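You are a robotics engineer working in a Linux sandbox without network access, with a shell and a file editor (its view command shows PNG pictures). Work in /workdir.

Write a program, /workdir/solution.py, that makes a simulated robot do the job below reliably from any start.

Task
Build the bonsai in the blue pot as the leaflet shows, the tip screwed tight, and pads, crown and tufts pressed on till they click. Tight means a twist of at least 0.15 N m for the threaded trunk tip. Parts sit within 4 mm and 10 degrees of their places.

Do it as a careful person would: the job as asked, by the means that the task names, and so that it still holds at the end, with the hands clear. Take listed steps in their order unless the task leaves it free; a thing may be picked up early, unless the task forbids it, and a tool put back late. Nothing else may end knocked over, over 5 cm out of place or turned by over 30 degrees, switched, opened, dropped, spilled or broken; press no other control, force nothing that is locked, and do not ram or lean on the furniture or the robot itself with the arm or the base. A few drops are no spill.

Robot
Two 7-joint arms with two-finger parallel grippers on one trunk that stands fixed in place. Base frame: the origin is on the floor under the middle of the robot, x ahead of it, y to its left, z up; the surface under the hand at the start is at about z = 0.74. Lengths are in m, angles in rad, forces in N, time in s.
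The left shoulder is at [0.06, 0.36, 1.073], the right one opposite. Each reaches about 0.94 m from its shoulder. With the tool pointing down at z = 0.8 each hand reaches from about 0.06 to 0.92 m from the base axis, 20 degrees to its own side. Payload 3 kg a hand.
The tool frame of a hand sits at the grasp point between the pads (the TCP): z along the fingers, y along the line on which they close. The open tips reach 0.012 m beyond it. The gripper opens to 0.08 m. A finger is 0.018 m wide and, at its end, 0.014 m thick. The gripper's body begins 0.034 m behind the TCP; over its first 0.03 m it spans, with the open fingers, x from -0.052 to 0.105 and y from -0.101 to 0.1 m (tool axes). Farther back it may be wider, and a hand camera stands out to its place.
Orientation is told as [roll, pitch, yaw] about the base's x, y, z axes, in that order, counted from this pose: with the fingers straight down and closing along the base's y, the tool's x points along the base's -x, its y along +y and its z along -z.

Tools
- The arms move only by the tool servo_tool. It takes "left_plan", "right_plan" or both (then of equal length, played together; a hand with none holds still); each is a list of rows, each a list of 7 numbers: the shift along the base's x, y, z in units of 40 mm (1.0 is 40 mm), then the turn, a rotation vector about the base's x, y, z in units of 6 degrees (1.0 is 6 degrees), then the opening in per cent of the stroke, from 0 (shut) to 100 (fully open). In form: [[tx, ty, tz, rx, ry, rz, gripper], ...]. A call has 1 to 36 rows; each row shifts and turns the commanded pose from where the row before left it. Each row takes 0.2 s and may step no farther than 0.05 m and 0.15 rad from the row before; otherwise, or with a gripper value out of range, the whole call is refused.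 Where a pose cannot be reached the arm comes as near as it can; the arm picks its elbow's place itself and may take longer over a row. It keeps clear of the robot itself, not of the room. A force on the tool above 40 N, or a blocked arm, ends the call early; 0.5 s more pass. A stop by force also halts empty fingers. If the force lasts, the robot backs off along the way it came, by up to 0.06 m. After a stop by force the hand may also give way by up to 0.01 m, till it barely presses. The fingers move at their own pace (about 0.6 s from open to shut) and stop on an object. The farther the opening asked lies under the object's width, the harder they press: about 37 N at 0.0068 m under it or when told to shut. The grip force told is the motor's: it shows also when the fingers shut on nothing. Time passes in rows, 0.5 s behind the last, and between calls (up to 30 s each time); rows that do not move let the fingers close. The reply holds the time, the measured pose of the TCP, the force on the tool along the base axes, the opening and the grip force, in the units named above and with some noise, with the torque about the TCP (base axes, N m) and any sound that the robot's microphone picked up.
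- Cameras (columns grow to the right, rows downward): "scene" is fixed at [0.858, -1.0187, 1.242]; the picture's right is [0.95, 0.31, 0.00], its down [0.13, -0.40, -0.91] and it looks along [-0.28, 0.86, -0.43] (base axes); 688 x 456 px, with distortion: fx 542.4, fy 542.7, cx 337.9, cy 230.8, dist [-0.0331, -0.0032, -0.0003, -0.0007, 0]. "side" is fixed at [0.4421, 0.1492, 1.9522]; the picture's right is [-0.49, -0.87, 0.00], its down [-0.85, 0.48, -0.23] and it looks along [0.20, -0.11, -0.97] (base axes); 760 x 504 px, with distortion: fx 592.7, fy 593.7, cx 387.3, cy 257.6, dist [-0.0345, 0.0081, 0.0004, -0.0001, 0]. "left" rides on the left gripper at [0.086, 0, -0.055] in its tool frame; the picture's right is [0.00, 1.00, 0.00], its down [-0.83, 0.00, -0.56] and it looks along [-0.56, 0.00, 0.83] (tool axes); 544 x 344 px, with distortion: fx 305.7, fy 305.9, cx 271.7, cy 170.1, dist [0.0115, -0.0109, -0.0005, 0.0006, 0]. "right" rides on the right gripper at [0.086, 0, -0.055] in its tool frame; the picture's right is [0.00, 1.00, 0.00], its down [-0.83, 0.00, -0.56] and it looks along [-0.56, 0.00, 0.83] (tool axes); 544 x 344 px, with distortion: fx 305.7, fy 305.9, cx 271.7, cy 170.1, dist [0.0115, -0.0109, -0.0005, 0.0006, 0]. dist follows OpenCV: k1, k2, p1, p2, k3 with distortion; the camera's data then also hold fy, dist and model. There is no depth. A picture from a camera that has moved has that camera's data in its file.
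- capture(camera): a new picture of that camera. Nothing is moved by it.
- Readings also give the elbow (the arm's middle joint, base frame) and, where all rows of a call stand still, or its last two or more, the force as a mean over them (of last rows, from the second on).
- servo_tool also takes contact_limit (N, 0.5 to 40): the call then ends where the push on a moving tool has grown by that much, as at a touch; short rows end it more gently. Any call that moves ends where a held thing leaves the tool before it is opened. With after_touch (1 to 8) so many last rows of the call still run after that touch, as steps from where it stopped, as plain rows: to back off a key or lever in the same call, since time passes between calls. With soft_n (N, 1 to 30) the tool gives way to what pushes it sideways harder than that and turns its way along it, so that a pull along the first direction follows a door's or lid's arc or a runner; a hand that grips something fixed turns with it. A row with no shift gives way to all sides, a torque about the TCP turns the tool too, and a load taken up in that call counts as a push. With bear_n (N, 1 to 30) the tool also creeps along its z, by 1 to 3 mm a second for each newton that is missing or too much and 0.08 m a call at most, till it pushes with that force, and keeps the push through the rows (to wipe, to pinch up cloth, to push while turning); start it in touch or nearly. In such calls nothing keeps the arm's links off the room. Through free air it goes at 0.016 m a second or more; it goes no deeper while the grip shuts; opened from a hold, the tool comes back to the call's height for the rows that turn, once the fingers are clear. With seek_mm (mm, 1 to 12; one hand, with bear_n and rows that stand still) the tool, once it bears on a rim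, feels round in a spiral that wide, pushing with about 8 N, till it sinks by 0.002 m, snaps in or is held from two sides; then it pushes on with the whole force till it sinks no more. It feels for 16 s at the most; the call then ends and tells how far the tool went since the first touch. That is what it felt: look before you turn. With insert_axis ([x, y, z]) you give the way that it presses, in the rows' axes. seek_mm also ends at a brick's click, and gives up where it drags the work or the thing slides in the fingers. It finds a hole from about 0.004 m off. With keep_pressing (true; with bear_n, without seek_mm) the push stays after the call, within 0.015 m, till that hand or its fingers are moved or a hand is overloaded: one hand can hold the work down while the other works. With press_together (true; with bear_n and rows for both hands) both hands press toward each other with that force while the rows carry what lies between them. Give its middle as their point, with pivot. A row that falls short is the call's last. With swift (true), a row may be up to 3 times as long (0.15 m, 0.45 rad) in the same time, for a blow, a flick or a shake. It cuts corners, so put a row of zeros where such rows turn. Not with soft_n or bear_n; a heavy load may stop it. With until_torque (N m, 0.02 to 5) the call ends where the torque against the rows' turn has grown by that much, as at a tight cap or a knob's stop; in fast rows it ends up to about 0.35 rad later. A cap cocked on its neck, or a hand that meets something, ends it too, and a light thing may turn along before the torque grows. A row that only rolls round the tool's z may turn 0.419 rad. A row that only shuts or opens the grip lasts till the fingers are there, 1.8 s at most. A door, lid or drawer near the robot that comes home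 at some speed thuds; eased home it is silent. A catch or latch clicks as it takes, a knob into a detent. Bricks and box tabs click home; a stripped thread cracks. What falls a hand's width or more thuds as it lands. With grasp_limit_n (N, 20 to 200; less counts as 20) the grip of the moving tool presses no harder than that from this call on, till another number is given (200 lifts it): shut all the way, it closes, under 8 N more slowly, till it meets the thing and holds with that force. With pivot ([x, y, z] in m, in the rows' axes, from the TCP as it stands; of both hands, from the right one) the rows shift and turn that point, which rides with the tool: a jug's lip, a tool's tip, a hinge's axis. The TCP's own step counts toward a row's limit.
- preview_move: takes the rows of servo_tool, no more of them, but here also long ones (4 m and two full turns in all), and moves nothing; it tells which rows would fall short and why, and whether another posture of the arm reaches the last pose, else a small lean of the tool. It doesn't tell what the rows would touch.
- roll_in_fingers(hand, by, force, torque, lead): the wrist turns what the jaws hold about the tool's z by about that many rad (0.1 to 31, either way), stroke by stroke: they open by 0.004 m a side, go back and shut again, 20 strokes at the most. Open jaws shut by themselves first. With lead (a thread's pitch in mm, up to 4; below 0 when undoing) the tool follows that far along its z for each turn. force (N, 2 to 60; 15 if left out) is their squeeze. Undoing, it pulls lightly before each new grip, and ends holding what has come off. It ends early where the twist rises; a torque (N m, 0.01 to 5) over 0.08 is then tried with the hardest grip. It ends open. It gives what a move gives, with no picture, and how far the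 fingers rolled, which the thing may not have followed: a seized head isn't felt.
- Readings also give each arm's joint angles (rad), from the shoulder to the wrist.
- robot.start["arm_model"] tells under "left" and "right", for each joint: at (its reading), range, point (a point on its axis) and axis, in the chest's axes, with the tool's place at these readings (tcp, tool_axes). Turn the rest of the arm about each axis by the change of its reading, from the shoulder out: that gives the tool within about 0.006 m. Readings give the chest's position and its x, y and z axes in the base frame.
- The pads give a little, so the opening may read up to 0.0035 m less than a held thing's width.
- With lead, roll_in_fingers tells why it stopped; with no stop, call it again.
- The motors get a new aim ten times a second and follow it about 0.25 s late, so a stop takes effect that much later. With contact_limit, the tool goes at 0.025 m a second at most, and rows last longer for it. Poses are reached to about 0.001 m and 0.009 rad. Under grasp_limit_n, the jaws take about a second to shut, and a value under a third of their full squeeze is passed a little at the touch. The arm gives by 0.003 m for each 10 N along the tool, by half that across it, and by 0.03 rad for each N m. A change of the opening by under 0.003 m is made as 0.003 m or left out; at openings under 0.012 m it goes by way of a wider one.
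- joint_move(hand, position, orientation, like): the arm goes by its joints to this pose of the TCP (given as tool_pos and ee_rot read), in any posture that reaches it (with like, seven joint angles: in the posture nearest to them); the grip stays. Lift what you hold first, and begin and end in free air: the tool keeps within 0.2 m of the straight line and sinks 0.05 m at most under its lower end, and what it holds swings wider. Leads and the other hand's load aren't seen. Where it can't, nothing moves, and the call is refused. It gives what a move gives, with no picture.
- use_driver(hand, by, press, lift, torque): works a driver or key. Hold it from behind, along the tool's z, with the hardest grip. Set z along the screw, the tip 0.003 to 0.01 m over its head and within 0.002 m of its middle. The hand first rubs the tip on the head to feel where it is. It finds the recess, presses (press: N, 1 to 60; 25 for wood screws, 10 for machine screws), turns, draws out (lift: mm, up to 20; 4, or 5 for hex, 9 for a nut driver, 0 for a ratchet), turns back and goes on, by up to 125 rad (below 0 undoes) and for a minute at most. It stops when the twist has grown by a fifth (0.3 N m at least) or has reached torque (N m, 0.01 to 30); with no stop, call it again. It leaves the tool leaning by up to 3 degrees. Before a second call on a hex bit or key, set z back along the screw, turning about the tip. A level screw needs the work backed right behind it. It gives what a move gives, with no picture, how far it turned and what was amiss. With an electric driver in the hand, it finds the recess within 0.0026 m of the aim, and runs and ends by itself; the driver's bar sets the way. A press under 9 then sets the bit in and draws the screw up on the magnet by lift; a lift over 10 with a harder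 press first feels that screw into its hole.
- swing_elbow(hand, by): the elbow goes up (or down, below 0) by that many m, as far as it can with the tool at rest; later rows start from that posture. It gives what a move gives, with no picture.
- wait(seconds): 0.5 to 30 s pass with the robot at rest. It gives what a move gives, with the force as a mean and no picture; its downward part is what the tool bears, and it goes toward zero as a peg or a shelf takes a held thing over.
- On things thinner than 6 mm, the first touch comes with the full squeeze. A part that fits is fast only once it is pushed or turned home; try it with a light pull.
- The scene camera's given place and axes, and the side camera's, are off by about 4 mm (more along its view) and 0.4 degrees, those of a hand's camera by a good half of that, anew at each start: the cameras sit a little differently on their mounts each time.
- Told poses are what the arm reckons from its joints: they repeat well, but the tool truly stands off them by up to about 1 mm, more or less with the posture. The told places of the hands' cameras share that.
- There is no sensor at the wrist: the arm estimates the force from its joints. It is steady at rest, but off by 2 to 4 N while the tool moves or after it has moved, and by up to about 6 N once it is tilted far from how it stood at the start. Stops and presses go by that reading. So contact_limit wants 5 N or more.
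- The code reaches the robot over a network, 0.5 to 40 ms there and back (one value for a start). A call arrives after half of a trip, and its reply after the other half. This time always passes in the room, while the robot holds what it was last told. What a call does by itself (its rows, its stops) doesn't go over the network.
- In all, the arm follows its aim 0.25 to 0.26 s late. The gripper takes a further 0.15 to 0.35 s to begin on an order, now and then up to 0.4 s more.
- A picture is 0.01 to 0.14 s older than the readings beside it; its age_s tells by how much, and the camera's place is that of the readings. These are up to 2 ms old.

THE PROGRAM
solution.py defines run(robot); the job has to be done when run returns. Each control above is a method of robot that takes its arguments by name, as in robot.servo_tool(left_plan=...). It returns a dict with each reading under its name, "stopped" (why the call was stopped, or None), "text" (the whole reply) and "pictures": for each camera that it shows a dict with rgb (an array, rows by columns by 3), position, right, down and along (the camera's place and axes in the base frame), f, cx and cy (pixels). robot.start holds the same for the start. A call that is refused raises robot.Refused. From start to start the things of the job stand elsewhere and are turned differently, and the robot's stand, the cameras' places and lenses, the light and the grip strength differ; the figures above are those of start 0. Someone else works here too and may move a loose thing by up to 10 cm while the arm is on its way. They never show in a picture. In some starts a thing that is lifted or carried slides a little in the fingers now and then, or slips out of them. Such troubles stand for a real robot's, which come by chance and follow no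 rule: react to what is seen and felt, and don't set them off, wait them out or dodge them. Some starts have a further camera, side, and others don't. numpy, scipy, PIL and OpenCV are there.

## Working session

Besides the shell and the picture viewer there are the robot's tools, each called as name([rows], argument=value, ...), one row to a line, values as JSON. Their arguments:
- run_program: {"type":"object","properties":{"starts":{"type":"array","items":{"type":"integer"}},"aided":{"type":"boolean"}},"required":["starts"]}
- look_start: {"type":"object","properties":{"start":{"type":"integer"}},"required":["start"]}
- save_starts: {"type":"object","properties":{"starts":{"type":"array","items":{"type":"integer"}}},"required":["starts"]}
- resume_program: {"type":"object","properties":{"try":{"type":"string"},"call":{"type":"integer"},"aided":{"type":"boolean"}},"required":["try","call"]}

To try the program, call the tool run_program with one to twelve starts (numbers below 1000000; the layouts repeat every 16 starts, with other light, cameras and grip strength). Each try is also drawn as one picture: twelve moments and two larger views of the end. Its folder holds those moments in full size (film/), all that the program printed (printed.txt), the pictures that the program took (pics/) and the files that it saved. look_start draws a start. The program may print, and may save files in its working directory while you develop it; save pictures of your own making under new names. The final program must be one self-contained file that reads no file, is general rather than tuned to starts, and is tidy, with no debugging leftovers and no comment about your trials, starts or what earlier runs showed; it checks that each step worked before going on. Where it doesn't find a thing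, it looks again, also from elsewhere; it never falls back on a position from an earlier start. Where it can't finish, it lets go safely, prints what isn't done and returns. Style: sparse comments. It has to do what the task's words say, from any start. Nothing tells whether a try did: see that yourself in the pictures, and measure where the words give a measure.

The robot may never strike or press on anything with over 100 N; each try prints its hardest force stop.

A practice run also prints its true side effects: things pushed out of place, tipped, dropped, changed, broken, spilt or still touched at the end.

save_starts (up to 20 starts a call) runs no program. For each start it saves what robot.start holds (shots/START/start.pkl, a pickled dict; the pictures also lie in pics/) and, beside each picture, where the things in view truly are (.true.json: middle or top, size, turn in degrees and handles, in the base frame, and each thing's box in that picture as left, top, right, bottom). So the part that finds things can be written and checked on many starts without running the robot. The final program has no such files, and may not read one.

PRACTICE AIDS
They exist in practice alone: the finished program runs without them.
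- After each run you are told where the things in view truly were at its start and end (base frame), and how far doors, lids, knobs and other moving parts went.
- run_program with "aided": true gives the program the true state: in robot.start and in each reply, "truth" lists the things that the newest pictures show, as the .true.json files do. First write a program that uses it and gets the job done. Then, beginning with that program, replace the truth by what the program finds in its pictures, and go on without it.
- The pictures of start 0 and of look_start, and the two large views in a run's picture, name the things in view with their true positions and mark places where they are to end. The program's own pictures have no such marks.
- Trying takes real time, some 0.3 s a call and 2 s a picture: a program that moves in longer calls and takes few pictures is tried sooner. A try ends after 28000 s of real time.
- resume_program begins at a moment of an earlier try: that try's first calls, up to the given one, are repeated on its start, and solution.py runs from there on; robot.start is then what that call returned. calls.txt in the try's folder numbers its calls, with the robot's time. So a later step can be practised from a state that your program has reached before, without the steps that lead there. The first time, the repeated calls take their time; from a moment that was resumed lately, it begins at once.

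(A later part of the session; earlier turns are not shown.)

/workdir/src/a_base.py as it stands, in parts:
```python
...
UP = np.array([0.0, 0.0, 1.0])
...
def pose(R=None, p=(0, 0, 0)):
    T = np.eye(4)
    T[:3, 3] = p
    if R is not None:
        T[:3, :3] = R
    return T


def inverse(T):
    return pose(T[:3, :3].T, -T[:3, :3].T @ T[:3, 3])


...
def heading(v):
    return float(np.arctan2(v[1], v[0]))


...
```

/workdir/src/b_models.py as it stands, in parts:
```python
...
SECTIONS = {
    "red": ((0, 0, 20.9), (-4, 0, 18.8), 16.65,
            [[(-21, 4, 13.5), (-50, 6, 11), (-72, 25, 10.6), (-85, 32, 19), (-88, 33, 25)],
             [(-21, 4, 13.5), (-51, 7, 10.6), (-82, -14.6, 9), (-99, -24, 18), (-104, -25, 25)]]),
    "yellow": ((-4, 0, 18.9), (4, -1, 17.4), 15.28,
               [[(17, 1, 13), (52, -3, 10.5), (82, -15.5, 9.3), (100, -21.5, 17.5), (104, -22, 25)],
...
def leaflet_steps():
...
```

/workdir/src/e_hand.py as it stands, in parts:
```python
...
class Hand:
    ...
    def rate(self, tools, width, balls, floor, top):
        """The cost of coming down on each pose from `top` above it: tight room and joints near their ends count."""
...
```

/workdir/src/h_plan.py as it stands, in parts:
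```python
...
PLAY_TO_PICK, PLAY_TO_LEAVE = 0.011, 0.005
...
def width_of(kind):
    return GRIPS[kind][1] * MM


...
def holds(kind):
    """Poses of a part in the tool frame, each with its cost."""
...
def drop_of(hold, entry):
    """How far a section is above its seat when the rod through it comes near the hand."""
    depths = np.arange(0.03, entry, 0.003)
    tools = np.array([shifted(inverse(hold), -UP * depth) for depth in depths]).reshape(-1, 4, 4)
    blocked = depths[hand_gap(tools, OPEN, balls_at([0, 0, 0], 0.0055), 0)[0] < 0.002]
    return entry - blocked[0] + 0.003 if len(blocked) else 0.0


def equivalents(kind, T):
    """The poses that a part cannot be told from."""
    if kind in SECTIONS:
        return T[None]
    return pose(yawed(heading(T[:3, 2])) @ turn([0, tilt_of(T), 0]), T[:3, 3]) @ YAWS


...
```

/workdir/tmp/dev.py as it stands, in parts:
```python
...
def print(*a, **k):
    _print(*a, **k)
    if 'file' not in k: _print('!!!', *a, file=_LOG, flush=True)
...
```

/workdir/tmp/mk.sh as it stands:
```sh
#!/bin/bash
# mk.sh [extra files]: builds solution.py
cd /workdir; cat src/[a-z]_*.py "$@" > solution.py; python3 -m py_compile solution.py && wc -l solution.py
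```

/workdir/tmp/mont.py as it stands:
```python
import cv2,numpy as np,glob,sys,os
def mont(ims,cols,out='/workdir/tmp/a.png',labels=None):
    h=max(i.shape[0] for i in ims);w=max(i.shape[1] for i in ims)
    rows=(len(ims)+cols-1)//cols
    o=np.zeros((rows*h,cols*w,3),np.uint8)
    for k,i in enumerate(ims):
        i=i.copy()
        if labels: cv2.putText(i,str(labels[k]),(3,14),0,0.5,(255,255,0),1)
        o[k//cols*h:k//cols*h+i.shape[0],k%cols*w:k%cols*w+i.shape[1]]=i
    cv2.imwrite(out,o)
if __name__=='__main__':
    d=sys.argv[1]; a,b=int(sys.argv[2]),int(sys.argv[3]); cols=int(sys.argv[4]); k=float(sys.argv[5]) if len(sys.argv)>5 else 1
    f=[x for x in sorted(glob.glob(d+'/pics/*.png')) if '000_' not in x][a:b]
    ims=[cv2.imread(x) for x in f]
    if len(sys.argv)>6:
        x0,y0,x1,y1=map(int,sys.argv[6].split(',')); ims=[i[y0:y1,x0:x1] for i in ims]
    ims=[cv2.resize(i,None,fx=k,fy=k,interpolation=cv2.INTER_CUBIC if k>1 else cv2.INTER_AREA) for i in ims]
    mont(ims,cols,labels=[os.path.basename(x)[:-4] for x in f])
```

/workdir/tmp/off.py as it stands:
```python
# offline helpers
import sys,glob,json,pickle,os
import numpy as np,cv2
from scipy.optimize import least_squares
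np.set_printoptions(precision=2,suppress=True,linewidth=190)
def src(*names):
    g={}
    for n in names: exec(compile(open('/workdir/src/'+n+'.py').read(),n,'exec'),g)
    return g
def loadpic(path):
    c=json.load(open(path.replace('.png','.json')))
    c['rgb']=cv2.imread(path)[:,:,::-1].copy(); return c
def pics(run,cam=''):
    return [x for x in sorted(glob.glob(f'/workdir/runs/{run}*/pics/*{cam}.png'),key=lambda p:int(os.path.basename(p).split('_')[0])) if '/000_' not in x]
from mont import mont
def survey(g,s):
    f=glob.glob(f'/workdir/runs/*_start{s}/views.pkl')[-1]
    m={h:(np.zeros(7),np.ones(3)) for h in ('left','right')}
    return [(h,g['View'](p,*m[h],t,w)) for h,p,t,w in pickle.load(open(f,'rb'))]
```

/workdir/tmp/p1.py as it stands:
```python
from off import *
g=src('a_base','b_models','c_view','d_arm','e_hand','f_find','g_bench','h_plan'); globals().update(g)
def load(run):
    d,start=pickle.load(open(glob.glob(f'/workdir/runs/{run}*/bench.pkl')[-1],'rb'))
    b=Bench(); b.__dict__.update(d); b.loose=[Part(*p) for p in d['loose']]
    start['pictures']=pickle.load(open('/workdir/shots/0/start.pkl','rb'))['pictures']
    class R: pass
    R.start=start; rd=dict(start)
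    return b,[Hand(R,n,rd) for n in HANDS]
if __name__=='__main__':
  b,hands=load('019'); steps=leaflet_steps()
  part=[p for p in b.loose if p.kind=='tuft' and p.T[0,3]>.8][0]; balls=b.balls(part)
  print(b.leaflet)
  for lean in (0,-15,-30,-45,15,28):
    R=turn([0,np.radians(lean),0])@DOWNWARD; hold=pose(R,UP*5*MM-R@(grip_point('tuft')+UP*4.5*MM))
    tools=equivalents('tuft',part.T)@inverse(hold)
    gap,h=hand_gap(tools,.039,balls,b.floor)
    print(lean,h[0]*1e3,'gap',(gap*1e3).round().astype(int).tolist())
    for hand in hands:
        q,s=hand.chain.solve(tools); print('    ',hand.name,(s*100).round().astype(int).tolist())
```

run_program(starts=[49,50,52,53,54,56,57,58,59,60,61,62])

```text
start 49: the program ran to its end; ended at 88 s after 44 calls; force stops 0; side effects: none; picture: runs/022_start49/film.png
truly, at the start (base frame, m): glazed pot middle [0.608, -0.198, 0.839], turned -112.0 degrees; large rock middle [0.46, -0.063, 0.76], turned -94.0 degrees; medium rock middle [0.291, -0.326, 0.755], turned 125.0 degrees; small rock middle [0.41, -0.093, 0.753], turned 151.0 degrees; thickest trunk section middle [0.479, 0.131, 0.768], turned 174.0 degrees; thick trunk section middle [0.493, 0.235, 0.768], turned -12.0 degrees; medium trunk section middle [0.353, 0.042, 0.758], turned -100.0 degrees; thin trunk section middle [0.648, 0.205, 0.768], turned 119.0 degrees; thinnest trunk section middle [0.525, 0.342, 0.759], turned 37.0 degrees; blossom tuft middle [0.316, -0.103, 0.75], turned -55.0 degrees; blossom tuft middle [0.369, -0.256, 0.75], turned 116.0 degrees; foliage pad middle [0.442, -0.325, 0.75], turned -92.0 degrees; foliage pad middle [0.366, -0.405, 0.75], turned 144.0 degrees; foliage pad middle [0.629, -0.533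, 0.75], turned 93.0 degrees; foliage pad middle [0.377, -0.502, 0.75], turned 146.0 degrees; foliage pad middle [0.309, -0.627, 0.75], turned -169.0 degrees
truly, at the end (base frame, m): glazed pot middle [0.608, -0.198, 0.839], turned -112.0 degrees; large rock middle [0.46, -0.063, 0.76], turned -94.0 degrees; medium rock middle [0.291, -0.326, 0.755], turned 125.0 degrees; small rock middle [0.41, -0.093, 0.753], turned 151.0 degrees; thickest trunk section middle [0.479, 0.131, 0.768], turned 174.0 degrees; thick trunk section middle [0.493, 0.235, 0.768], turned -12.0 degrees; medium trunk section middle [0.353, 0.042, 0.758], turned -100.0 degrees; thin trunk section middle [0.648, 0.205, 0.768], turned 119.0 degrees; thinnest trunk section middle [0.525, 0.342, 0.759], turned 37.0 degrees; blossom tuft middle [0.316, -0.103, 0.75], turned -55.0 degrees; blossom tuft middle [0.369, -0.256, 0.75], turned 116.0 degrees; foliage pad middle [0.442, -0.325, 0.75], turned -92.0 degrees; foliage pad middle [0.366, -0.405, 0.75], turned 144.0 degrees; foliage pad middle [0.629, -0.533, 0.75], turned 93.0 degrees; foliage pad middle [0.377, -0.502, 0.75], turned 146.0 degrees; foliage pad middle [0.309, -0.627, 0.75], turned -169.0 degrees

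start 50: the program ran to its end; ended at 87 s after 43 calls; force stops 0; side effects: none; picture: runs/022_start50/film.png
truly, at the start (base frame, m): glazed pot middle [0.698, -0.032, 0.839], turned -92.0 degrees; large rock middle [0.538, -0.022, 0.76], turned -117.0 degrees; medium rock middle [0.685, -0.384, 0.755], turned 52.0 degrees; small rock middle [0.652, -0.178, 0.753], turned -96.0 degrees; thickest trunk section middle [0.565, 0.248, 0.768], turned -178.0 degrees; thick trunk section middle [0.547, 0.37, 0.763], turned 162.0 degrees; medium trunk section middle [0.551, 0.156, 0.768], turned -91.0 degrees; thin trunk section middle [0.691, 0.421, 0.759], turned 166.0 degrees; thinnest trunk section middle [0.809, 0.194, 0.759], turned 125.0 degrees; blossom tuft middle [0.725, -0.25, 0.75], turned 101.0 degrees; blossom tuft middle [0.462, 0.26, 0.75], turned -176.0 degrees; foliage pad middle [0.829, -0.3, 0.75], turned -15.0 degrees; foliage pad middle [0.62, -0.301, 0.75], turned -10.0 degrees; foliage pad middle [0.78, -0.39, 0.75], turned 99.0 degrees; foliage pad middle [0.501, -0.102, 0.75], turned 80.0 degrees; foliage pad middle [0.576, -0.109, 0.75], turned -10.0 degrees
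truly, at the end (base frame, m): glazed pot middle [0.698, -0.032, 0.839], turned -92.0 degrees; large rock middle [0.538, -0.022, 0.76], turned -117.0 degrees; medium rock middle [0.685, -0.384, 0.755], turned 52.0 degrees; small rock middle [0.652, -0.178, 0.753], turned -96.0 degrees; thickest trunk section middle [0.565, 0.248, 0.768], turned -178.0 degrees; thick trunk section middle [0.547, 0.37, 0.763], turned 162.0 degrees; medium trunk section middle [0.551, 0.156, 0.768], turned -91.0 degrees; thin trunk section middle [0.691, 0.421, 0.759], turned 166.0 degrees; thinnest trunk section middle [0.809, 0.194, 0.759], turned 125.0 degrees; blossom tuft middle [0.725, -0.25, 0.75], turned 101.0 degrees; blossom tuft middle [0.462, 0.26, 0.75], turned -176.0 degrees; foliage pad middle [0.829, -0.3, 0.75], turned -15.0 degrees; foliage pad middle [0.62, -0.301, 0.75], turned -10.0 degrees; foliage pad middle [0.78, -0.39, 0.75], turned 99.0 degrees; foliage pad middle [0.501, -0.102, 0.75], turned 80.0 degrees; foliage pad middle [0.576, -0.109, 0.75], turned -10.0 degrees

start 52: the program ran to its end; ended at 87 s after 43 calls; force stops 0; side effects: none; picture: runs/022_start52/film.png
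truly, at the start (base frame, m): glazed pot middle [0.745, 0.07, 0.839], turned -90.0 degrees; large rock middle [0.597, 0.145, 0.76], turned -84.0 degrees; medium rock middle [0.55, 0.09, 0.755], turned 71.0 degrees; small rock middle [0.639, -0.031, 0.753], turned -148.0 degrees; thickest trunk section middle [0.615, 0.348, 0.768], turned -178.0 degrees; thick trunk section middle [0.578, 0.54, 0.755], turned -3.0 degrees; medium trunk section middle [0.649, 0.233, 0.764], turned 179.0 degrees; thin trunk section middle [0.843, 0.405, 0.759], turned 83.0 degrees; thinnest trunk section middle [0.736, 0.533, 0.759], turned -144.0 degrees; blossom tuft middle [0.524, 0.167, 0.75], turned -66.0 degrees; blossom tuft middle [0.6, 0.029, 0.75], turned -100.0 degrees; foliage pad middle [0.539, -0.14, 0.75], turned 178.0 degrees; foliage pad middle [0.555, -0.054, 0.75], turned 125.0 degrees; foliage pad middle [0.667, -0.338, 0.75], turned -67.0 degrees; foliage pad middle [0.914, -0.23, 0.75], turned -69.0 degrees; foliage pad middle [0.835, -0.11, 0.75], turned -94.0 degrees
truly, at the end (base frame, m): glazed pot middle [0.745, 0.07, 0.839], turned -90.0 degrees; large rock middle [0.597, 0.145, 0.76], turned -84.0 degrees; medium rock middle [0.55, 0.09, 0.755], turned 71.0 degrees; small rock middle [0.639, -0.031, 0.753], turned -148.0 degrees; thickest trunk section middle [0.615, 0.348, 0.768], turned -178.0 degrees; thick trunk section middle [0.578, 0.54, 0.755], turned -3.0 degrees; medium trunk section middle [0.649, 0.233, 0.764], turned 179.0 degrees; thin trunk section middle [0.843, 0.405, 0.759], turned 83.0 degrees; thinnest trunk section middle [0.736, 0.533, 0.759], turned -144.0 degrees; blossom tuft middle [0.524, 0.167, 0.75], turned -66.0 degrees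; blossom tuft middle [0.6, 0.029, 0.75], turned -100.0 degrees; foliage pad middle [0.539, -0.14, 0.75], turned 178.0 degrees; foliage pad middle [0.555, -0.054, 0.75], turned 125.0 degrees; foliage pad middle [0.667, -0.338, 0.75], turned -67.0 degrees; foliage pad middle [0.914, -0.23, 0.75], turned -69.0 degrees; foliage pad middle [0.835, -0.11, 0.75], turned -94.0 degrees

start 53: the program ran to its end; ended at 85 s after 43 calls; force stops 0; side effects: none; picture: runs/022_start53/film.png
truly, at the start (base frame, m): glazed pot middle [0.663, -0.081, 0.839], turned -171.0 degrees; large rock middle [0.485, -0.114, 0.76], turned -110.0 degrees; medium rock middle [0.553, 0.073, 0.755], turned -115.0 degrees; small rock middle [0.411, -0.298, 0.753], turned 115.0 degrees; thickest trunk section middle [0.454, 0.267, 0.768], turned -176.0 degrees; thick trunk section middle [0.476, 0.41, 0.763], turned -160.0 degrees; medium trunk section middle [0.444, 0.174, 0.768], turned -89.0 degrees; thin trunk section middle [0.704, 0.231, 0.759], turned 109.0 degrees; thinnest trunk section middle [0.6, 0.191, 0.768], turned -105.0 degrees; blossom tuft middle [0.347, 0.046, 0.75], turned 97.0 degrees; blossom tuft middle [0.432, -0.054, 0.75], turned -45.0 degrees; foliage pad middle [0.389, -0.145, 0.75], turned -26.0 degrees; foliage pad middle [0.638, -0.376, 0.75], turned 14.0 degrees; foliage pad middle [0.411, -0.411, 0.75], turned 124.0 degrees; foliage pad middle [0.699, -0.25, 0.75], turned -5.0 degrees; foliage pad middle [0.604, -0.296, 0.75], turned 153.0 degrees
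truly, at the end (base frame, m): glazed pot middle [0.663, -0.081, 0.839], turned -171.0 degrees; large rock middle [0.485, -0.114, 0.76], turned -110.0 degrees; medium rock middle [0.553, 0.073, 0.755], turned -115.0 degrees; small rock middle [0.411, -0.298, 0.753], turned 115.0 degrees; thickest trunk section middle [0.454, 0.267, 0.768], turned -176.0 degrees; thick trunk section middle [0.476, 0.41, 0.763], turned -160.0 degrees; medium trunk section middle [0.444, 0.174, 0.768], turned -89.0 degrees; thin trunk section middle [0.704, 0.231, 0.759], turned 109.0 degrees; thinnest trunk section middle [0.6, 0.191, 0.768], turned -105.0 degrees; blossom tuft middle [0.347, 0.046, 0.75], turned 97.0 degrees; blossom tuft middle [0.432, -0.054, 0.75], turned -45.0 degrees; foliage pad middle [0.389, -0.145, 0.75], turned -26.0 degrees; foliage pad middle [0.638, -0.376, 0.75], turned 14.0 degrees; foliage pad middle [0.411, -0.411, 0.75], turned 124.0 degrees; foliage pad middle [0.699, -0.25, 0.75], turned -5.0 degrees; foliage pad middle [0.604, -0.296, 0.75], turned 153.0 degrees

start 54: the program ran to its end; ended at 87 s after 43 calls; force stops 0; side effects: none; picture: runs/022_start54/film.png
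truly, at the start (base frame, m): glazed pot middle [0.736, 0.109, 0.839], turned 110.0 degrees; large rock middle [0.583, 0.181, 0.76], turned -73.0 degrees; medium rock middle [0.497, 0.022, 0.755], turned 107.0 degrees; small rock middle [0.545, 0.093, 0.753], turned -73.0 degrees; thickest trunk section middle [0.565, 0.398, 0.768], turned -178.0 degrees; thick trunk section middle [0.564, 0.503, 0.768], turned -4.0 degrees; medium trunk section middle [0.551, 0.306, 0.768], turned -91.0 degrees; thin trunk section middle [0.768, 0.547, 0.759], turned 55.0 degrees; thinnest trunk section middle [0.809, 0.435, 0.759], turned -15.0 degrees; blossom tuft middle [0.52, 0.223, 0.75], turned 87.0 degrees; blossom tuft middle [0.456, 0.382, 0.75], turned -158.0 degrees; foliage pad middle [0.789, -0.124, 0.75], turned -119.0 degrees; foliage pad middle [0.593, -0.104, 0.75], turned -72.0 degrees; foliage pad middle [0.499, -0.348, 0.75], turned -53.0 degrees; foliage pad middle [0.669, -0.215, 0.75], turned 132.0 degrees; foliage pad middle [0.872, -0.224, 0.75], turned 98.0 degrees
truly, at the end (base frame, m): glazed pot middle [0.736, 0.109, 0.839], turned 110.0 degrees; large rock middle [0.583, 0.181, 0.76], turned -73.0 degrees; medium rock middle [0.497, 0.022, 0.755], turned 107.0 degrees; small rock middle [0.545, 0.093, 0.753], turned -73.0 degrees; thickest trunk section middle [0.565, 0.398, 0.768], turned -178.0 degrees; thick trunk section middle [0.564, 0.503, 0.768], turned -4.0 degrees; medium trunk section middle [0.551, 0.306, 0.768], turned -91.0 degrees; thin trunk section middle [0.768, 0.547, 0.759], turned 55.0 degrees; thinnest trunk section middle [0.809, 0.435, 0.759], turned -15.0 degrees; blossom tuft middle [0.52, 0.223, 0.75], turned 87.0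 degrees; blossom tuft middle [0.456, 0.382, 0.75], turned -158.0 degrees; foliage pad middle [0.789, -0.124, 0.75], turned -119.0 degrees; foliage pad middle [0.593, -0.104, 0.75], turned -72.0 degrees; foliage pad middle [0.499, -0.348, 0.75], turned -53.0 degrees; foliage pad middle [0.669, -0.215, 0.75], turned 132.0 degrees; foliage pad middle [0.872, -0.224, 0.75], turned 98.0 degrees

start 56: the program ran to its end; ended at 89 s after 44 calls; force stops 0; side effects: none; picture: runs/022_start56/film.png
truly, at the start (base frame, m): glazed pot middle [0.591, -0.021, 0.839], turned -82.0 degrees; large rock middle [0.406, -0.022, 0.76], turned -90.0 degrees; medium rock middle [0.35, 0.11, 0.755], turned -67.0 degrees; small rock middle [0.775, -0.316, 0.753], turned 42.0 degrees; thickest trunk section middle [0.383, 0.336, 0.761], turned 146.0 degrees; thick trunk section middle [0.403, 0.527, 0.755], turned 119.0 degrees; medium trunk section middle [0.491, 0.195, 0.767], turned 62.0 degrees; thin trunk section middle [0.549, 0.401, 0.768], turned 116.0 degrees; thinnest trunk section middle [0.712, -0.021, 0.759], turned 96.0 degrees; blossom tuft middle [0.443, 0.098, 0.75], turned -75.0 degrees; blossom tuft middle [0.381, -0.11, 0.75], turned 72.0 degrees; foliage pad middle [0.47, -0.278, 0.75], turned -78.0 degrees; foliage pad middle [0.489, -0.453, 0.75], turned 149.0 degrees; foliage pad middle [0.407, -0.359, 0.75], turned 90.0 degrees; foliage pad middle [0.489, -0.204, 0.75], turned -93.0 degrees; foliage pad middle [0.448, -0.117, 0.75], turned -150.0 degrees
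truly, at the end (base frame, m): glazed pot middle [0.591, -0.021, 0.839], turned -82.0 degrees; large rock middle [0.406, -0.022, 0.76], turned -90.0 degrees; medium rock middle [0.35, 0.11, 0.755], turned -67.0 degrees; small rock middle [0.775, -0.316, 0.753], turned 42.0 degrees; thickest trunk section middle [0.383, 0.336, 0.761], turned 146.0 degrees; thick trunk section middle [0.403, 0.527, 0.755], turned 119.0 degrees; medium trunk section middle [0.491, 0.195, 0.767], turned 62.0 degrees; thin trunk section middle [0.549, 0.401, 0.768], turned 116.0 degrees; thinnest trunk section middle [0.712, -0.021, 0.759], turned 96.0 degrees; blossom tuft middle [0.443, 0.098, 0.75], turned -75.0 degrees; blossom tuft middle [0.381, -0.11, 0.75], turned 72.0 degrees; foliage pad middle [0.47, -0.278, 0.75], turned -78.0 degrees; foliage pad middle [0.489, -0.453, 0.75], turned 149.0 degrees; foliage pad middle [0.407, -0.359, 0.75], turned 90.0 degrees; foliage pad middle [0.489, -0.204, 0.75], turned -93.0 degrees; foliage pad middle [0.448, -0.117, 0.75], turned -150.0 degrees

start 57: the program ran to its end; ended at 88 s after 44 calls; force stops 0; side effects: none; picture: runs/022_start57/film.png
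truly, at the start (base frame, m): glazed pot middle [0.634, -0.08, 0.839], turned 169.0 degrees; large rock middle [0.478, 0.006, 0.76], turned -83.0 degrees; medium rock middle [0.722, 0.082, 0.755], turned 129.0 degrees; small rock middle [0.554, -0.37, 0.753], turned 130.0 degrees; thickest trunk section middle [0.515, 0.248, 0.768], turned -178.0 degrees; thick trunk section middle [0.501, 0.411, 0.76], turned 32.0 degrees; medium trunk section middle [0.574, 0.08, 0.756], turned 113.0 degrees; thin trunk section middle [0.695, 0.379, 0.77], turned -1.0 degrees; thinnest trunk section middle [0.696, 0.331, 0.77], turned -178.0 degrees; blossom tuft middle [0.408, -0.057, 0.75], turned -138.0 degrees; blossom tuft middle [0.441, 0.061, 0.75], turned -113.0 degrees; foliage pad middle [0.816, -0.308, 0.75], turned 173.0 degrees; foliage pad middle [0.44, -0.299, 0.75], turned -43.0 degrees; foliage pad middle [0.443, -0.517, 0.75], turned 14.0 degrees; foliage pad middle [0.729, -0.301, 0.75], turned 4.0 degrees; foliage pad middle [0.534, -0.303, 0.75], turned -85.0 degrees
truly, at the end (base frame, m): glazed pot middle [0.698, -0.147, 0.839], turned 173.0 degrees; large rock middle [0.478, 0.006, 0.76], turned -83.0 degrees; medium rock middle [0.722, 0.082, 0.755], turned 129.0 degrees; small rock middle [0.554, -0.37, 0.753], turned 130.0 degrees; thickest trunk section middle [0.515, 0.248, 0.768], turned -178.0 degrees; thick trunk section middle [0.501, 0.411, 0.76], turned 32.0 degrees; medium trunk section middle [0.574, 0.08, 0.756], turned 113.0 degrees; thin trunk section middle [0.695, 0.379, 0.77], turned -1.0 degrees; thinnest trunk section middle [0.696, 0.331, 0.77], turned -178.0 degrees; blossom tuft middle [0.408, -0.057, 0.75], turned -138.0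 degrees; blossom tuft middle [0.441, 0.061, 0.75], turned -113.0 degrees; foliage pad middle [0.816, -0.308, 0.75], turned 173.0 degrees; foliage pad middle [0.44, -0.299, 0.75], turned -43.0 degrees; foliage pad middle [0.443, -0.517, 0.75], turned 14.0 degrees; foliage pad middle [0.729, -0.301, 0.75], turned 4.0 degrees; foliage pad middle [0.534, -0.303, 0.75], turned -85.0 degrees

start 58: the program ran to its end; ended at 88 s after 44 calls; force stops 0; side effects: none; picture: runs/022_start58/film.png
truly, at the start (base frame, m): glazed pot middle [0.645, 0.02, 0.839], turned -90.0 degrees; large rock middle [0.523, -0.021, 0.76], turned -73.0 degrees; medium rock middle [0.485, 0.095, 0.755], turned 72.0 degrees; small rock middle [0.544, -0.223, 0.753], turned 80.0 degrees; thickest trunk section middle [0.493, 0.341, 0.764], turned 19.0 degrees; thick trunk section middle [0.51, 0.468, 0.759], turned -16.0 degrees; medium trunk section middle [0.479, 0.22, 0.768], turned -95.0 degrees; thin trunk section middle [0.654, 0.457, 0.768], turned -83.0 degrees; thinnest trunk section middle [0.772, 0.274, 0.759], turned -54.0 degrees; blossom tuft middle [0.427, -0.058, 0.75], turned 73.0 degrees; blossom tuft middle [0.537, 0.113, 0.75], turned -115.0 degrees; foliage pad middle [0.506, -0.133, 0.75], turned 13.0 degrees; foliage pad middle [0.496, -0.337, 0.75], turned 7.0 degrees; foliage pad middle [0.859, -0.205, 0.75], turned -45.0 degrees; foliage pad middle [0.462, -0.225, 0.75], turned -177.0 degrees; foliage pad middle [0.415, 0.025, 0.75], turned 62.0 degrees
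truly, at the end (base frame, m): glazed pot middle [0.645, 0.02, 0.839], turned -90.0 degrees; large rock middle [0.523, -0.021, 0.76], turned -73.0 degrees; medium rock middle [0.485, 0.095, 0.755], turned 72.0 degrees; small rock middle [0.544, -0.223, 0.753], turned 80.0 degrees; thickest trunk section middle [0.493, 0.341, 0.764], turned 19.0 degrees; thick trunk section middle [0.51, 0.468, 0.759], turned -16.0 degrees; medium trunk section middle [0.479, 0.22, 0.768], turned -95.0 degrees; thin trunk section middle [0.654, 0.457, 0.768], turned -83.0 degrees; thinnest trunk section middle [0.772, 0.274, 0.759], turned -54.0 degrees; blossom tuft middle [0.427, -0.058, 0.75], turned 73.0 degrees; blossom tuft middle [0.537, 0.113, 0.75], turned -115.0 degrees; foliage pad middle [0.506, -0.133, 0.75], turned 13.0 degrees; foliage pad middle [0.496, -0.337, 0.75], turned 7.0 degrees; foliage pad middle [0.859, -0.205, 0.75], turned -45.0 degrees; foliage pad middle [0.462, -0.225, 0.75], turned -177.0 degrees; foliage pad middle [0.415, 0.025, 0.75], turned 62.0 degrees

start 59: the program ran to its end; ended at 88 s after 43 calls; force stops 0; side effects: none; picture: runs/022_start59/film.png
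truly, at the start (base frame, m): glazed pot middle [0.764, 0.073, 0.839], turned 11.0 degrees; large rock middle [0.549, 0.048, 0.76], turned -61.0 degrees; medium rock middle [0.725, -0.174, 0.755], turned -105.0 degrees; small rock middle [0.724, -0.113, 0.753], turned 88.0 degrees; thickest trunk section middle [0.563, 0.339, 0.768], turned -177.0 degrees; thick trunk section middle [0.576, 0.519, 0.759], turned 72.0 degrees; medium trunk section middle [0.724, 0.237, 0.765], turned 157.0 degrees; thin trunk section middle [0.784, 0.564, 0.759], turned -171.0 degrees; thinnest trunk section middle [0.818, 0.446, 0.759], turned 30.0 degrees; blossom tuft middle [0.566, 0.127, 0.75], turned -85.0 degrees; blossom tuft middle [0.76, -0.064, 0.75], turned -147.0 degrees; foliage pad middle [0.567, -0.064, 0.75], turned 15.0 degrees; foliage pad middle [0.685, -0.291, 0.75], turned -153.0 degrees; foliage pad middle [0.534, -0.386, 0.75], turned -22.0 degrees; foliage pad middle [0.844, -0.282, 0.75], turned -21.0 degrees; foliage pad middle [0.498, -0.143, 0.75], turned -98.0 degrees
truly, at the end (base frame, m): glazed pot middle [0.764, 0.073, 0.839], turned 11.0 degrees; large rock middle [0.549, 0.048, 0.76], turned -61.0 degrees; medium rock middle [0.725, -0.174, 0.755], turned -105.0 degrees; small rock middle [0.724, -0.113, 0.753], turned 88.0 degrees; thickest trunk section middle [0.563, 0.339, 0.768], turned -177.0 degrees; thick trunk section middle [0.576, 0.519, 0.759], turned 72.0 degrees; medium trunk section middle [0.724, 0.237, 0.765], turned 157.0 degrees; thin trunk section middle [0.784, 0.564, 0.759], turned -171.0 degrees; thinnest trunk section middle [0.818, 0.446, 0.759], turned 30.0 degrees; blossom tuft middle [0.566, 0.127, 0.75], turned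 -85.0 degrees; blossom tuft middle [0.76, -0.064, 0.75], turned -147.0 degrees; foliage pad middle [0.567, -0.064, 0.75], turned 15.0 degrees; foliage pad middle [0.685, -0.291, 0.75], turned -153.0 degrees; foliage pad middle [0.534, -0.386, 0.75], turned -22.0 degrees; foliage pad middle [0.844, -0.282, 0.75], turned -21.0 degrees; foliage pad middle [0.498, -0.143, 0.75], turned -98.0 degrees

start 60: the program ran to its end; ended at 87 s after 43 calls; force stops 0; side effects: none; picture: runs/022_start60/film.png
truly, at the start (base frame, m): glazed pot middle [0.751, -0.043, 0.839], turned 23.0 degrees; large rock middle [0.556, 0.017, 0.76], turned -102.0 degrees; medium rock middle [0.529, -0.211, 0.755], turned 98.0 degrees; small rock middle [0.708, -0.397, 0.753], turned 111.0 degrees; thickest trunk section middle [0.496, 0.38, 0.762], turned -167.0 degrees; thick trunk section middle [0.724, 0.445, 0.755], turned 25.0 degrees; medium trunk section middle [0.555, 0.098, 0.756], turned 91.0 degrees; thin trunk section middle [0.692, 0.153, 0.768], turned 81.0 degrees; thinnest trunk section middle [0.748, 0.186, 0.768], turned 78.0 degrees; blossom tuft middle [0.566, -0.294, 0.75], turned 30.0 degrees; blossom tuft middle [0.445, 0.259, 0.75], turned -149.0 degrees; foliage pad middle [0.538, -0.086, 0.75], turned -74.0 degrees; foliage pad middle [0.786, -0.25, 0.75], turned -108.0 degrees; foliage pad middle [0.487, -0.509, 0.75], turned -25.0 degrees; foliage pad middle [0.577, -0.481, 0.75], turned -24.0 degrees; foliage pad middle [0.552, -0.405, 0.75], turned -176.0 degrees
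truly, at the end (base frame, m): glazed pot middle [0.751, -0.043, 0.839], turned 23.0 degrees; large rock middle [0.556, 0.017, 0.76], turned -102.0 degrees; medium rock middle [0.529, -0.211, 0.755], turned 98.0 degrees; small rock middle [0.708, -0.397, 0.753], turned 111.0 degrees; thickest trunk section middle [0.496, 0.38, 0.762], turned -167.0 degrees; thick trunk section middle [0.724, 0.445, 0.755], turned 25.0 degrees; medium trunk section middle [0.555, 0.098, 0.756], turned 91.0 degrees; thin trunk section middle [0.692, 0.153, 0.768], turned 81.0 degrees; thinnest trunk section middle [0.748, 0.186, 0.768], turned 78.0 degrees; blossom tuft middle [0.566, -0.294, 0.75], turned 30.0 degrees; blossom tuft middle [0.445, 0.259, 0.75], turned -149.0 degrees; foliage pad middle [0.538, -0.086, 0.75], turned -74.0 degrees; foliage pad middle [0.786, -0.25, 0.75], turned -108.0 degrees; foliage pad middle [0.487, -0.509, 0.75], turned -25.0 degrees; foliage pad middle [0.577, -0.481, 0.75], turned -24.0 degrees; foliage pad middle [0.552, -0.405, 0.75], turned -176.0 degrees

start 61: the program ran to its end; ended at 87 s after 43 calls; force stops 0; side effects: none; picture: runs/022_start61/film.png
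truly, at the start (base frame, m): glazed pot middle [0.729, 0.074, 0.839], turned 178.0 degrees; large rock middle [0.59, -0.093, 0.76], turned -54.0 degrees; medium rock middle [0.746, -0.037, 0.755], turned -94.0 degrees; small rock middle [0.684, -0.061, 0.753], turned -123.0 degrees; thickest trunk section middle [0.552, 0.295, 0.768], turned -178.0 degrees; thick trunk section middle [0.536, 0.475, 0.755], turned -169.0 degrees; medium trunk section middle [0.514, 0.19, 0.767], turned -99.0 degrees; thin trunk section middle [0.8, 0.219, 0.759], turned -4.0 degrees; thinnest trunk section middle [0.776, 0.344, 0.759], turned -174.0 degrees; blossom tuft middle [0.481, -0.117, 0.75], turned -61.0 degrees; blossom tuft middle [0.701, -0.121, 0.75], turned -54.0 degrees; foliage pad middle [0.505, -0.304, 0.75], turned 52.0 degrees; foliage pad middle [0.556, -0.223, 0.75], turned 2.0 degrees; foliage pad middle [0.809, -0.44, 0.75], turned -71.0 degrees; foliage pad middle [0.545, 0.037, 0.75], turned 68.0 degrees; foliage pad middle [0.835, -0.31, 0.75], turned 19.0 degrees
truly, at the end (base frame, m): glazed pot middle [0.729, 0.074, 0.839], turned 178.0 degrees; large rock middle [0.59, -0.093, 0.76], turned -54.0 degrees; medium rock middle [0.746, -0.037, 0.755], turned -94.0 degrees; small rock middle [0.684, -0.061, 0.753], turned -123.0 degrees; thickest trunk section middle [0.552, 0.295, 0.768], turned -178.0 degrees; thick trunk section middle [0.536, 0.475, 0.755], turned -169.0 degrees; medium trunk section middle [0.514, 0.19, 0.767], turned -99.0 degrees; thin trunk section middle [0.8, 0.219, 0.759], turned -4.0 degrees; thinnest trunk section middle [0.776, 0.344, 0.759], turned -174.0 degrees; blossom tuft middle [0.481, -0.117, 0.75], turned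 -61.0 degrees; blossom tuft middle [0.701, -0.121, 0.75], turned -54.0 degrees; foliage pad middle [0.505, -0.304, 0.75], turned 52.0 degrees; foliage pad middle [0.556, -0.223, 0.75], turned 2.0 degrees; foliage pad middle [0.809, -0.44, 0.75], turned -71.0 degrees; foliage pad middle [0.545, 0.037, 0.75], turned 68.0 degrees; foliage pad middle [0.835, -0.31, 0.75], turned 19.0 degrees

start 62: the program ran to its end; ended at 88 s after 44 calls; force stops 0; side effects: none; picture: runs/022_start62/film.png
truly, at the start (base frame, m): glazed pot middle [0.645, 0.02, 0.839], turned -90.0 degrees; large rock middle [0.488, 0.051, 0.76], turned -85.0 degrees; medium rock middle [0.417, 0.03, 0.755], turned 56.0 degrees; small rock middle [0.781, 0.029, 0.753], turned 40.0 degrees; thickest trunk section middle [0.526, 0.352, 0.768], turned 177.0 degrees; thick trunk section middle [0.549, 0.535, 0.759], turned 44.0 degrees; medium trunk section middle [0.505, 0.26, 0.768], turned -96.0 degrees; thin trunk section middle [0.782, 0.143, 0.759], turned -149.0 degrees; thinnest trunk section middle [0.74, 0.338, 0.758], turned 5.0 degrees; blossom tuft middle [0.509, -0.069, 0.75], turned 39.0 degrees; blossom tuft middle [0.414, 0.101, 0.75], turned 12.0 degrees; foliage pad middle [0.469, -0.411, 0.75], turned -44.0 degrees; foliage pad middle [0.869, -0.094, 0.75], turned -2.0 degrees; foliage pad middle [0.761, -0.469, 0.75], turned 49.0 degrees; foliage pad middle [0.538, -0.23, 0.75], turned -112.0 degrees; foliage pad middle [0.64, -0.131, 0.75], turned 91.0 degrees
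truly, at the end (base frame, m): glazed pot middle [0.645, 0.02, 0.839], turned -90.0 degrees; large rock middle [0.488, 0.051, 0.76], turned -85.0 degrees; medium rock middle [0.417, 0.03, 0.755], turned 56.0 degrees; small rock middle [0.781, 0.029, 0.753], turned 40.0 degrees; thickest trunk section middle [0.526, 0.352, 0.768], turned 177.0 degrees; thick trunk section middle [0.549, 0.535, 0.759], turned 44.0 degrees; medium trunk section middle [0.505, 0.26, 0.768], turned -96.0 degrees; thin trunk section middle [0.782, 0.143, 0.759], turned -149.0 degrees; thinnest trunk section middle [0.74, 0.338, 0.758], turned 5.0 degrees; blossom tuft middle [0.509, -0.069, 0.75], turned 39.0 degrees; blossom tuft middle [0.414, 0.101, 0.75], turned 12.0 degrees; foliage pad middle [0.469, -0.411, 0.75], turned -44.0 degrees; foliage pad middle [0.869, -0.094, 0.75], turned -2.0 degrees; foliage pad middle [0.761, -0.469, 0.75], turned 49.0 degrees; foliage pad middle [0.538, -0.23, 0.75], turned -112.0 degrees; foliage pad middle [0.64, -0.131, 0.75], turned 91.0 degrees
```

run_program(starts=[63])

```text
start 63: the program ran to its end; ended at 85 s after 43 calls; force stops 0; side effects: none; picture: runs/023_start63/film.png
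truly, at the start (base frame, m): glazed pot middle [0.645, 0.02, 0.839], turned -90.0 degrees; large rock middle [0.466, -0.048, 0.76], turned -95.0 degrees; medium rock middle [0.478, -0.109, 0.755], turned 139.0 degrees; small rock middle [0.545, 0.113, 0.753], turned -102.0 degrees; thickest trunk section middle [0.475, 0.285, 0.767], turned -152.0 degrees; thick trunk section middle [0.615, 0.377, 0.764], turned -106.0 degrees; medium trunk section middle [0.451, 0.161, 0.76], turned -83.0 degrees; thin trunk section middle [0.891, 0.11, 0.759], turned -69.0 degrees; thinnest trunk section middle [0.63, 0.2, 0.768], turned -25.0 degrees; blossom tuft middle [0.521, 0.039, 0.75], turned -14.0 degrees; blossom tuft middle [0.551, -0.211, 0.75], turned -55.0 degrees; foliage pad middle [0.778, -0.3, 0.75], turned -176.0 degrees; foliage pad middle [0.638, -0.218, 0.75], turned -175.0 degrees; foliage pad middle [0.596, -0.308, 0.75], turned -149.0 degrees; foliage pad middle [0.778, 0.073, 0.75], turned 83.0 degrees; foliage pad middle [0.553, -0.455, 0.75], turned -149.0 degrees
truly, at the end (base frame, m): glazed pot middle [0.645, 0.02, 0.839], turned -90.0 degrees; large rock middle [0.466, -0.048, 0.76], turned -95.0 degrees; medium rock middle [0.478, -0.109, 0.755], turned 139.0 degrees; small rock middle [0.545, 0.113, 0.753], turned -102.0 degrees; thickest trunk section middle [0.475, 0.285, 0.767], turned -152.0 degrees; thick trunk section middle [0.615, 0.377, 0.764], turned -106.0 degrees; medium trunk section middle [0.451, 0.161, 0.76], turned -83.0 degrees; thin trunk section middle [0.891, 0.11, 0.759], turned -69.0 degrees; thinnest trunk section middle [0.63, 0.2, 0.768], turned -25.0 degrees; blossom tuft middle [0.521, 0.039, 0.75], turned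 -14.0 degrees; blossom tuft middle [0.551, -0.211, 0.75], turned -55.0 degrees; foliage pad middle [0.778, -0.3, 0.75], turned -176.0 degrees; foliage pad middle [0.638, -0.218, 0.75], turned -175.0 degrees; foliage pad middle [0.596, -0.308, 0.75], turned -149.0 degrees; foliage pad middle [0.778, 0.073, 0.75], turned 83.0 degrees; foliage pad middle [0.553, -0.455, 0.75], turned -149.0 degrees
```

```bash
cd /workdir; grep -h "pot " runs/022_*/log.txt runs/023*/log.txt | cut -c1-200; cut -c1-120 runs/022_start57/calls.txt | sed -n '1,6p;24,34p'; python3 tmp/mont.py runs/022_start57 0 20 5 0.45
```

```text
[88|10] pot [ 608.1 -198.   740.2] z[-0.0, -0.0, 1.0] h-111.8 mounts [array([ 2.3,  1.2,  3.5, -0.3,  1.3, -2. , -6.2]), array([-0.7, -0.5,  2.3, -0.8,  6. ,  3. ,  4.6])]
[87|9] pot [698.5 -33.2 740.6] z[-0.0, 0.0, 1.0] h-91.7 mounts [array([-2.6, -0. ,  2.3, -1.3,  4.4,  0.9, -7.6]), array([ 0.9,  0.7, -2.6, -1. ,  1.8,  2.8,  1.6])]
[87|9] pot [745.2  70.1 740.7] z[-0.0, -0.0, 1.0] h-90.0 mounts [array([ 0.1, -0.6,  1.1, -5.1,  2.5, -5.5,  2.3]), array([ 1.4,  1. , -2.7,  3.6, -1.9,  3.9, -3.6])]
[85|9] pot [663.5 -81.2 741.6] z[-0.0, 0.0, 1.0] h-170.9 mounts [array([ 0.5,  0.2, -0.9, -4.2, -1.7, -1. , -0. ]), array([ 2.1,  2.3,  1. ,  5. , -1.7,  4.2,  1.4])]
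[87|10] pot [736.9 109.  741.3] z[-0.0, 0.0, 1.0] h110.1 mounts [array([ 0.3,  0.9, -2.2,  0.2,  0.8, -0.6, -0.9]), array([ 1.6, -2.6,  2.8, -6.2,  3.7, -3.5,  5.2])]
[89|10] pot [591.5 -21.5 741.1] z[-0.0, -0.0, 1.0] h-82.0 mounts [array([-0.8, -0.5, -4.3,  0.8,  2.2, -2.1,  1.8]), array([-2.1,  0.6, -2.2,  2. ,  6.1,  6.5,  1.1])]
[88|10] pot [632.8 -80.4 746.5] z[-0.0, 0.0, 1.0] h169.3 mounts [array([-0.7,  0.5, -9.5,  0.9,  0.2, -3.2, -2.9]), array([-1.9,  2.5, -6.8,  4.9, -3.4,  2.9,  2. ])]
[88|10] pot [645.5  20.2 741. ] z[-0.0, 0.0, 1.0] h-90.0 mounts [array([ 1.1, -1.4, -2.2, -5.3,  0.7, -2.2, -0.9]), array([ 0.5,  2.6,  3.7,  1.6, -3. , -3.4, -4. ])]
[88|9] pot [763.6  72.1 740.4] z[0.0, -0.0, 1.0] h10.7 mounts [array([-1.7, -0.6,  0. , -3.7,  2.8,  0. ,  0.4]), array([-2. ,  1.7, -2.9, -5.6,  0.6,  2.4,  3.9])]
[87|10] pot [751.2 -43.  739.1] z[0.0, 0.0, 1.0] h22.9 mounts [array([ 0.1,  2. , -2.9, -1.8, -1.6, -1.9,  0.8]), array([-1.2,  0.5, -0.2, -0.6,  5.6, -2.8, -0.3])]
[87|10] pot [729.1  74.1 740.2] z[-0.0, 0.0, 1.0] h178.0 mounts [array([-0.6, -0.4,  0.2, -1.9, -1.5, -1.1,  0.4]), array([ 1.6, -0.1, -1.4,  2.5,  3.8,  2.8, -0.5])]
[88|9] pot [644.9  19.6 740.9] z[-0.0, -0.0, 1.0] h-90.1 mounts [array([ 1.2, -1. ,  3.5,  1.9, -1.3,  3. ,  2.6]), array([-1.5,  0.2,  1. , -0.3, -8.8,  0.8,  1.5])]
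[85|9] pot [645.7  20.6 739.4] z[-0.0, -0.0, 1.0] h-90.0 mounts [array([ 0.1, -2.8, -3.5, -2.9,  6.9,  2.1, -4.7]), array([-0.5,  0.4,  1. , -2.4,  3.7,  0.8, -1. ])]
1 2.8 s servo_tool
2 6.4 s servo_tool
3 6.5 s capture
4 8.8 s servo_tool
5 8.9 s capture
6 11.0 s servo_tool
24 34.5 s capture
25 37.2 s servo_tool
26 37.3 s capture
27 48.6 s servo_tool
28 48.6 s capture
29 53.2 s servo_tool
30 53.2 s capture
31 57.4 s servo_tool
32 57.5 s capture
33 61.6 s servo_tool
34 61.7 s capture
```

View /workdir/tmp/a.png

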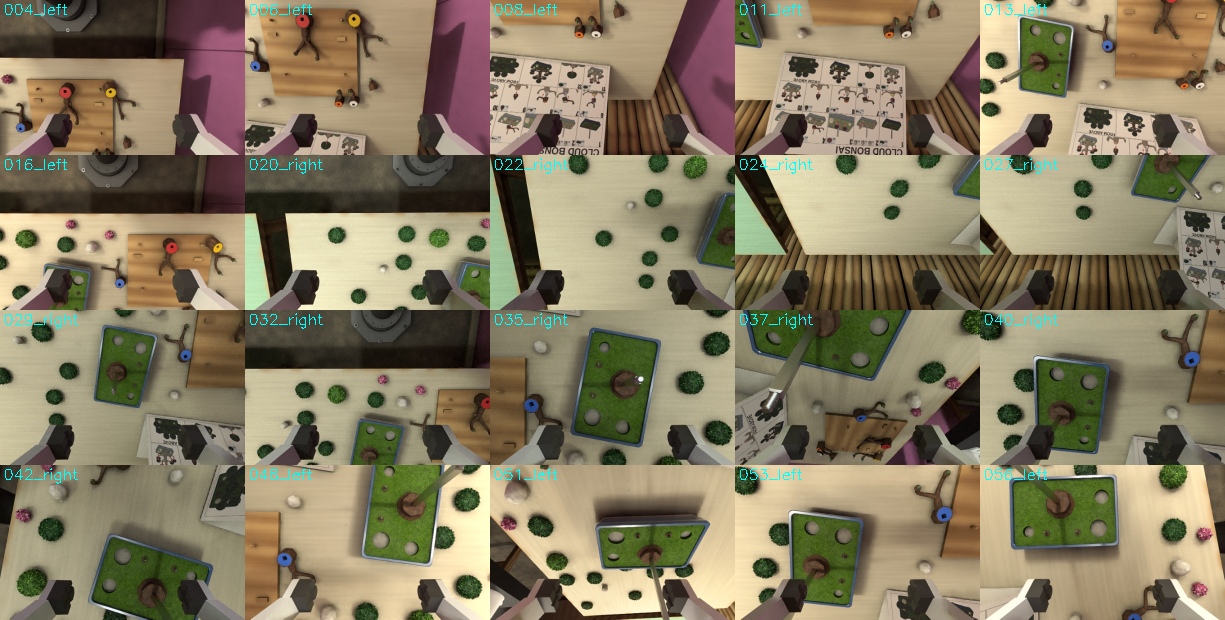

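```bash
cd /workdir/tmp
cat > p3.py <<'EOF'
from p1 import *
import time
RUNS={0:'019_start0',3:'021_start3',7:'021_start7',15:'023_start63',**{s%16:f'022_start{s}' for s in (49,50,52,53,54,56,57,58,59,60,61,62)}}
if __name__=='__main__':
  for L in map(int,sys.argv[1:]):
    b,hands=load(RUNS[L]); steps=leaflet_steps(); out=[]
    from collections import Counter
    c=Counter(p.kind for p in b.loose); lack={k:n-c[k] for k,n in Counter(s.kind for s in steps).items() if c[k]!=n}
    for part in b.loose:
        hold_ok=None
        for cost,hold in sorted(holds(part.kind),key=lambda e:e[0]):
            balls=b.balls([p for p in b.loose])
            if any(h.rate(equivalents(part.kind,part.T)@inverse(hold),width_of(part.kind)+PLAY_TO_PICK,balls,b.floor,.11).min()<9 for h in hands): hold_ok=cost; break
        if hold_ok is None or hold_ok>0.6: out.append((part.kind,(part.T[:2,3]*1e3).round().tolist(),hold_ok and round(hold_ok,2)))
    seats=[]
    for i,s in enumerate(steps):
        balls=b.balls(b.loose,steps[:i]); ok=None
        for cost,hold in sorted(holds(s.kind),key=lambda e:e[0]):
            drop=drop_of(hold,s.entry) if s.kind in SECTIONS else 0
            if any(h.rate(pose(None,UP*drop)@equivalents(s.kind,b.pot@s.seat)@inverse(hold),width_of(s.kind)+PLAY_TO_LEAVE,balls,b.floor,.11+s.entry-drop).min()<9 for h in hands): ok=cost; break
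        if ok is None or ok>0.6: seats.append((i,s.kind,((b.pot@s.seat)[:2,3]*1e3).round().tolist(),ok and round(ok,2)))
    print(L,'pot',(b.pot[:2,3]*1e3).round(),round(np.degrees(heading(b.pot[:3,0]))),'lack',lack,'hard picks',out,'hard seats',seats,flush=True)
EOF
(python3 p3.py 0 1 2 3 4 5 6 7 > o1.txt 2>&1 &); python3 p3.py 8 9 10 11 12 13 14 15 > o2.txt 2>&1; sleep 20; cat o1.txt o2.txt
```

```text
0 pot [721. -34.] -78 lack {} hard picks [('tuft', [853.0, -23.0], None), ('red', [876.0, 217.0], np.float64(0.66)), ('tip', [516.0, 152.0], None)] hard seats [(2, 'small rock', [671.0, 29.0], 0.89)]
1 pot [ 608. -198.] -112 lack {} hard picks [] hard seats []
2 pot [699. -33.] -92 lack {} hard picks [('white', [669.0, 428.0], np.float64(0.99)), ('tip', [630.0, 92.0], 0.67)] hard seats []
3 pot [695.  19.] -90 lack {} hard picks [('pad', [815.0, -25.0], None), ('tip', [504.0, 495.0], 0.88), ('medium rock', [874.0, -17.0], None)] hard seats [(2, 'small rock', [659.0, 91.0], 0.89)]
4 pot [745.  70.] -90 lack {} hard picks [('pad', [910.0, -230.0], 0.89), ('white', [847.0, 427.0], None), ('tip', [861.0, -0.0], None)] hard seats []
5 pot [663. -81.] -171 lack {} hard picks [('tip', [652.0, 57.0], None)] hard seats []
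6 pot [737. 109.] 110 lack {} hard picks [('tip', [633.0, 609.0], 0.88)] hard seats []
7 pot [591.  15.] -89 lack {'tuft': -2} hard picks [('tip', [717.0, 111.0], None)] hard seats []
8 pot [591. -22.] -82 lack {} hard picks [('orange', [712.0, -42.0], np.float64(0.73)), ('tip', [681.0, 168.0], None)] hard seats []
9 pot [633. -80.] 169 lack {} hard picks [('tip', [795.0, -679.0], 0.83)] hard seats []
10 pot [645.  20.] -90 lack {} hard picks [('tip', [598.0, 204.0], 0.83)] hard seats [(2, 'small rock', [609.0, 92.0], 0.89)]
11 pot [764.  72.] 11 lack {} hard picks [('pad', [878.0, -135.0], 0.89), ('tip', [662.0, 445.0], 0.67)] hard seats [(13, 'pad', [859.0, 84.0], None)]
12 pot [751. -43.] 23 lack {} hard picks [('blue', [588.0, 101.0], None), ('tip', [695.0, 303.0], 0.67)] hard seats [(13, 'pad', [842.0, -11.0], None)]
13 pot [729.  74.] 178 lack {} hard picks [('tip', [655.0, 461.0], 1.21)] hard seats [(11, 'pad', [823.0, 22.0], None)]
14 pot [645.  20.] -90 lack {} hard picks [('pad', [865.0, -95.0], 0.89), ('tip', [544.0, 172.0], 1.17), ('small rock', [780.0, 29.0], None)] hard seats []
15 pot [646.  21.] -90 lack {} hard picks [('white', [897.0, 89.0], None), ('tip', [673.0, 553.0], 1.04)] hard seats [(2, 'small rock', [610.0, 93.0], 0.89)]
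```

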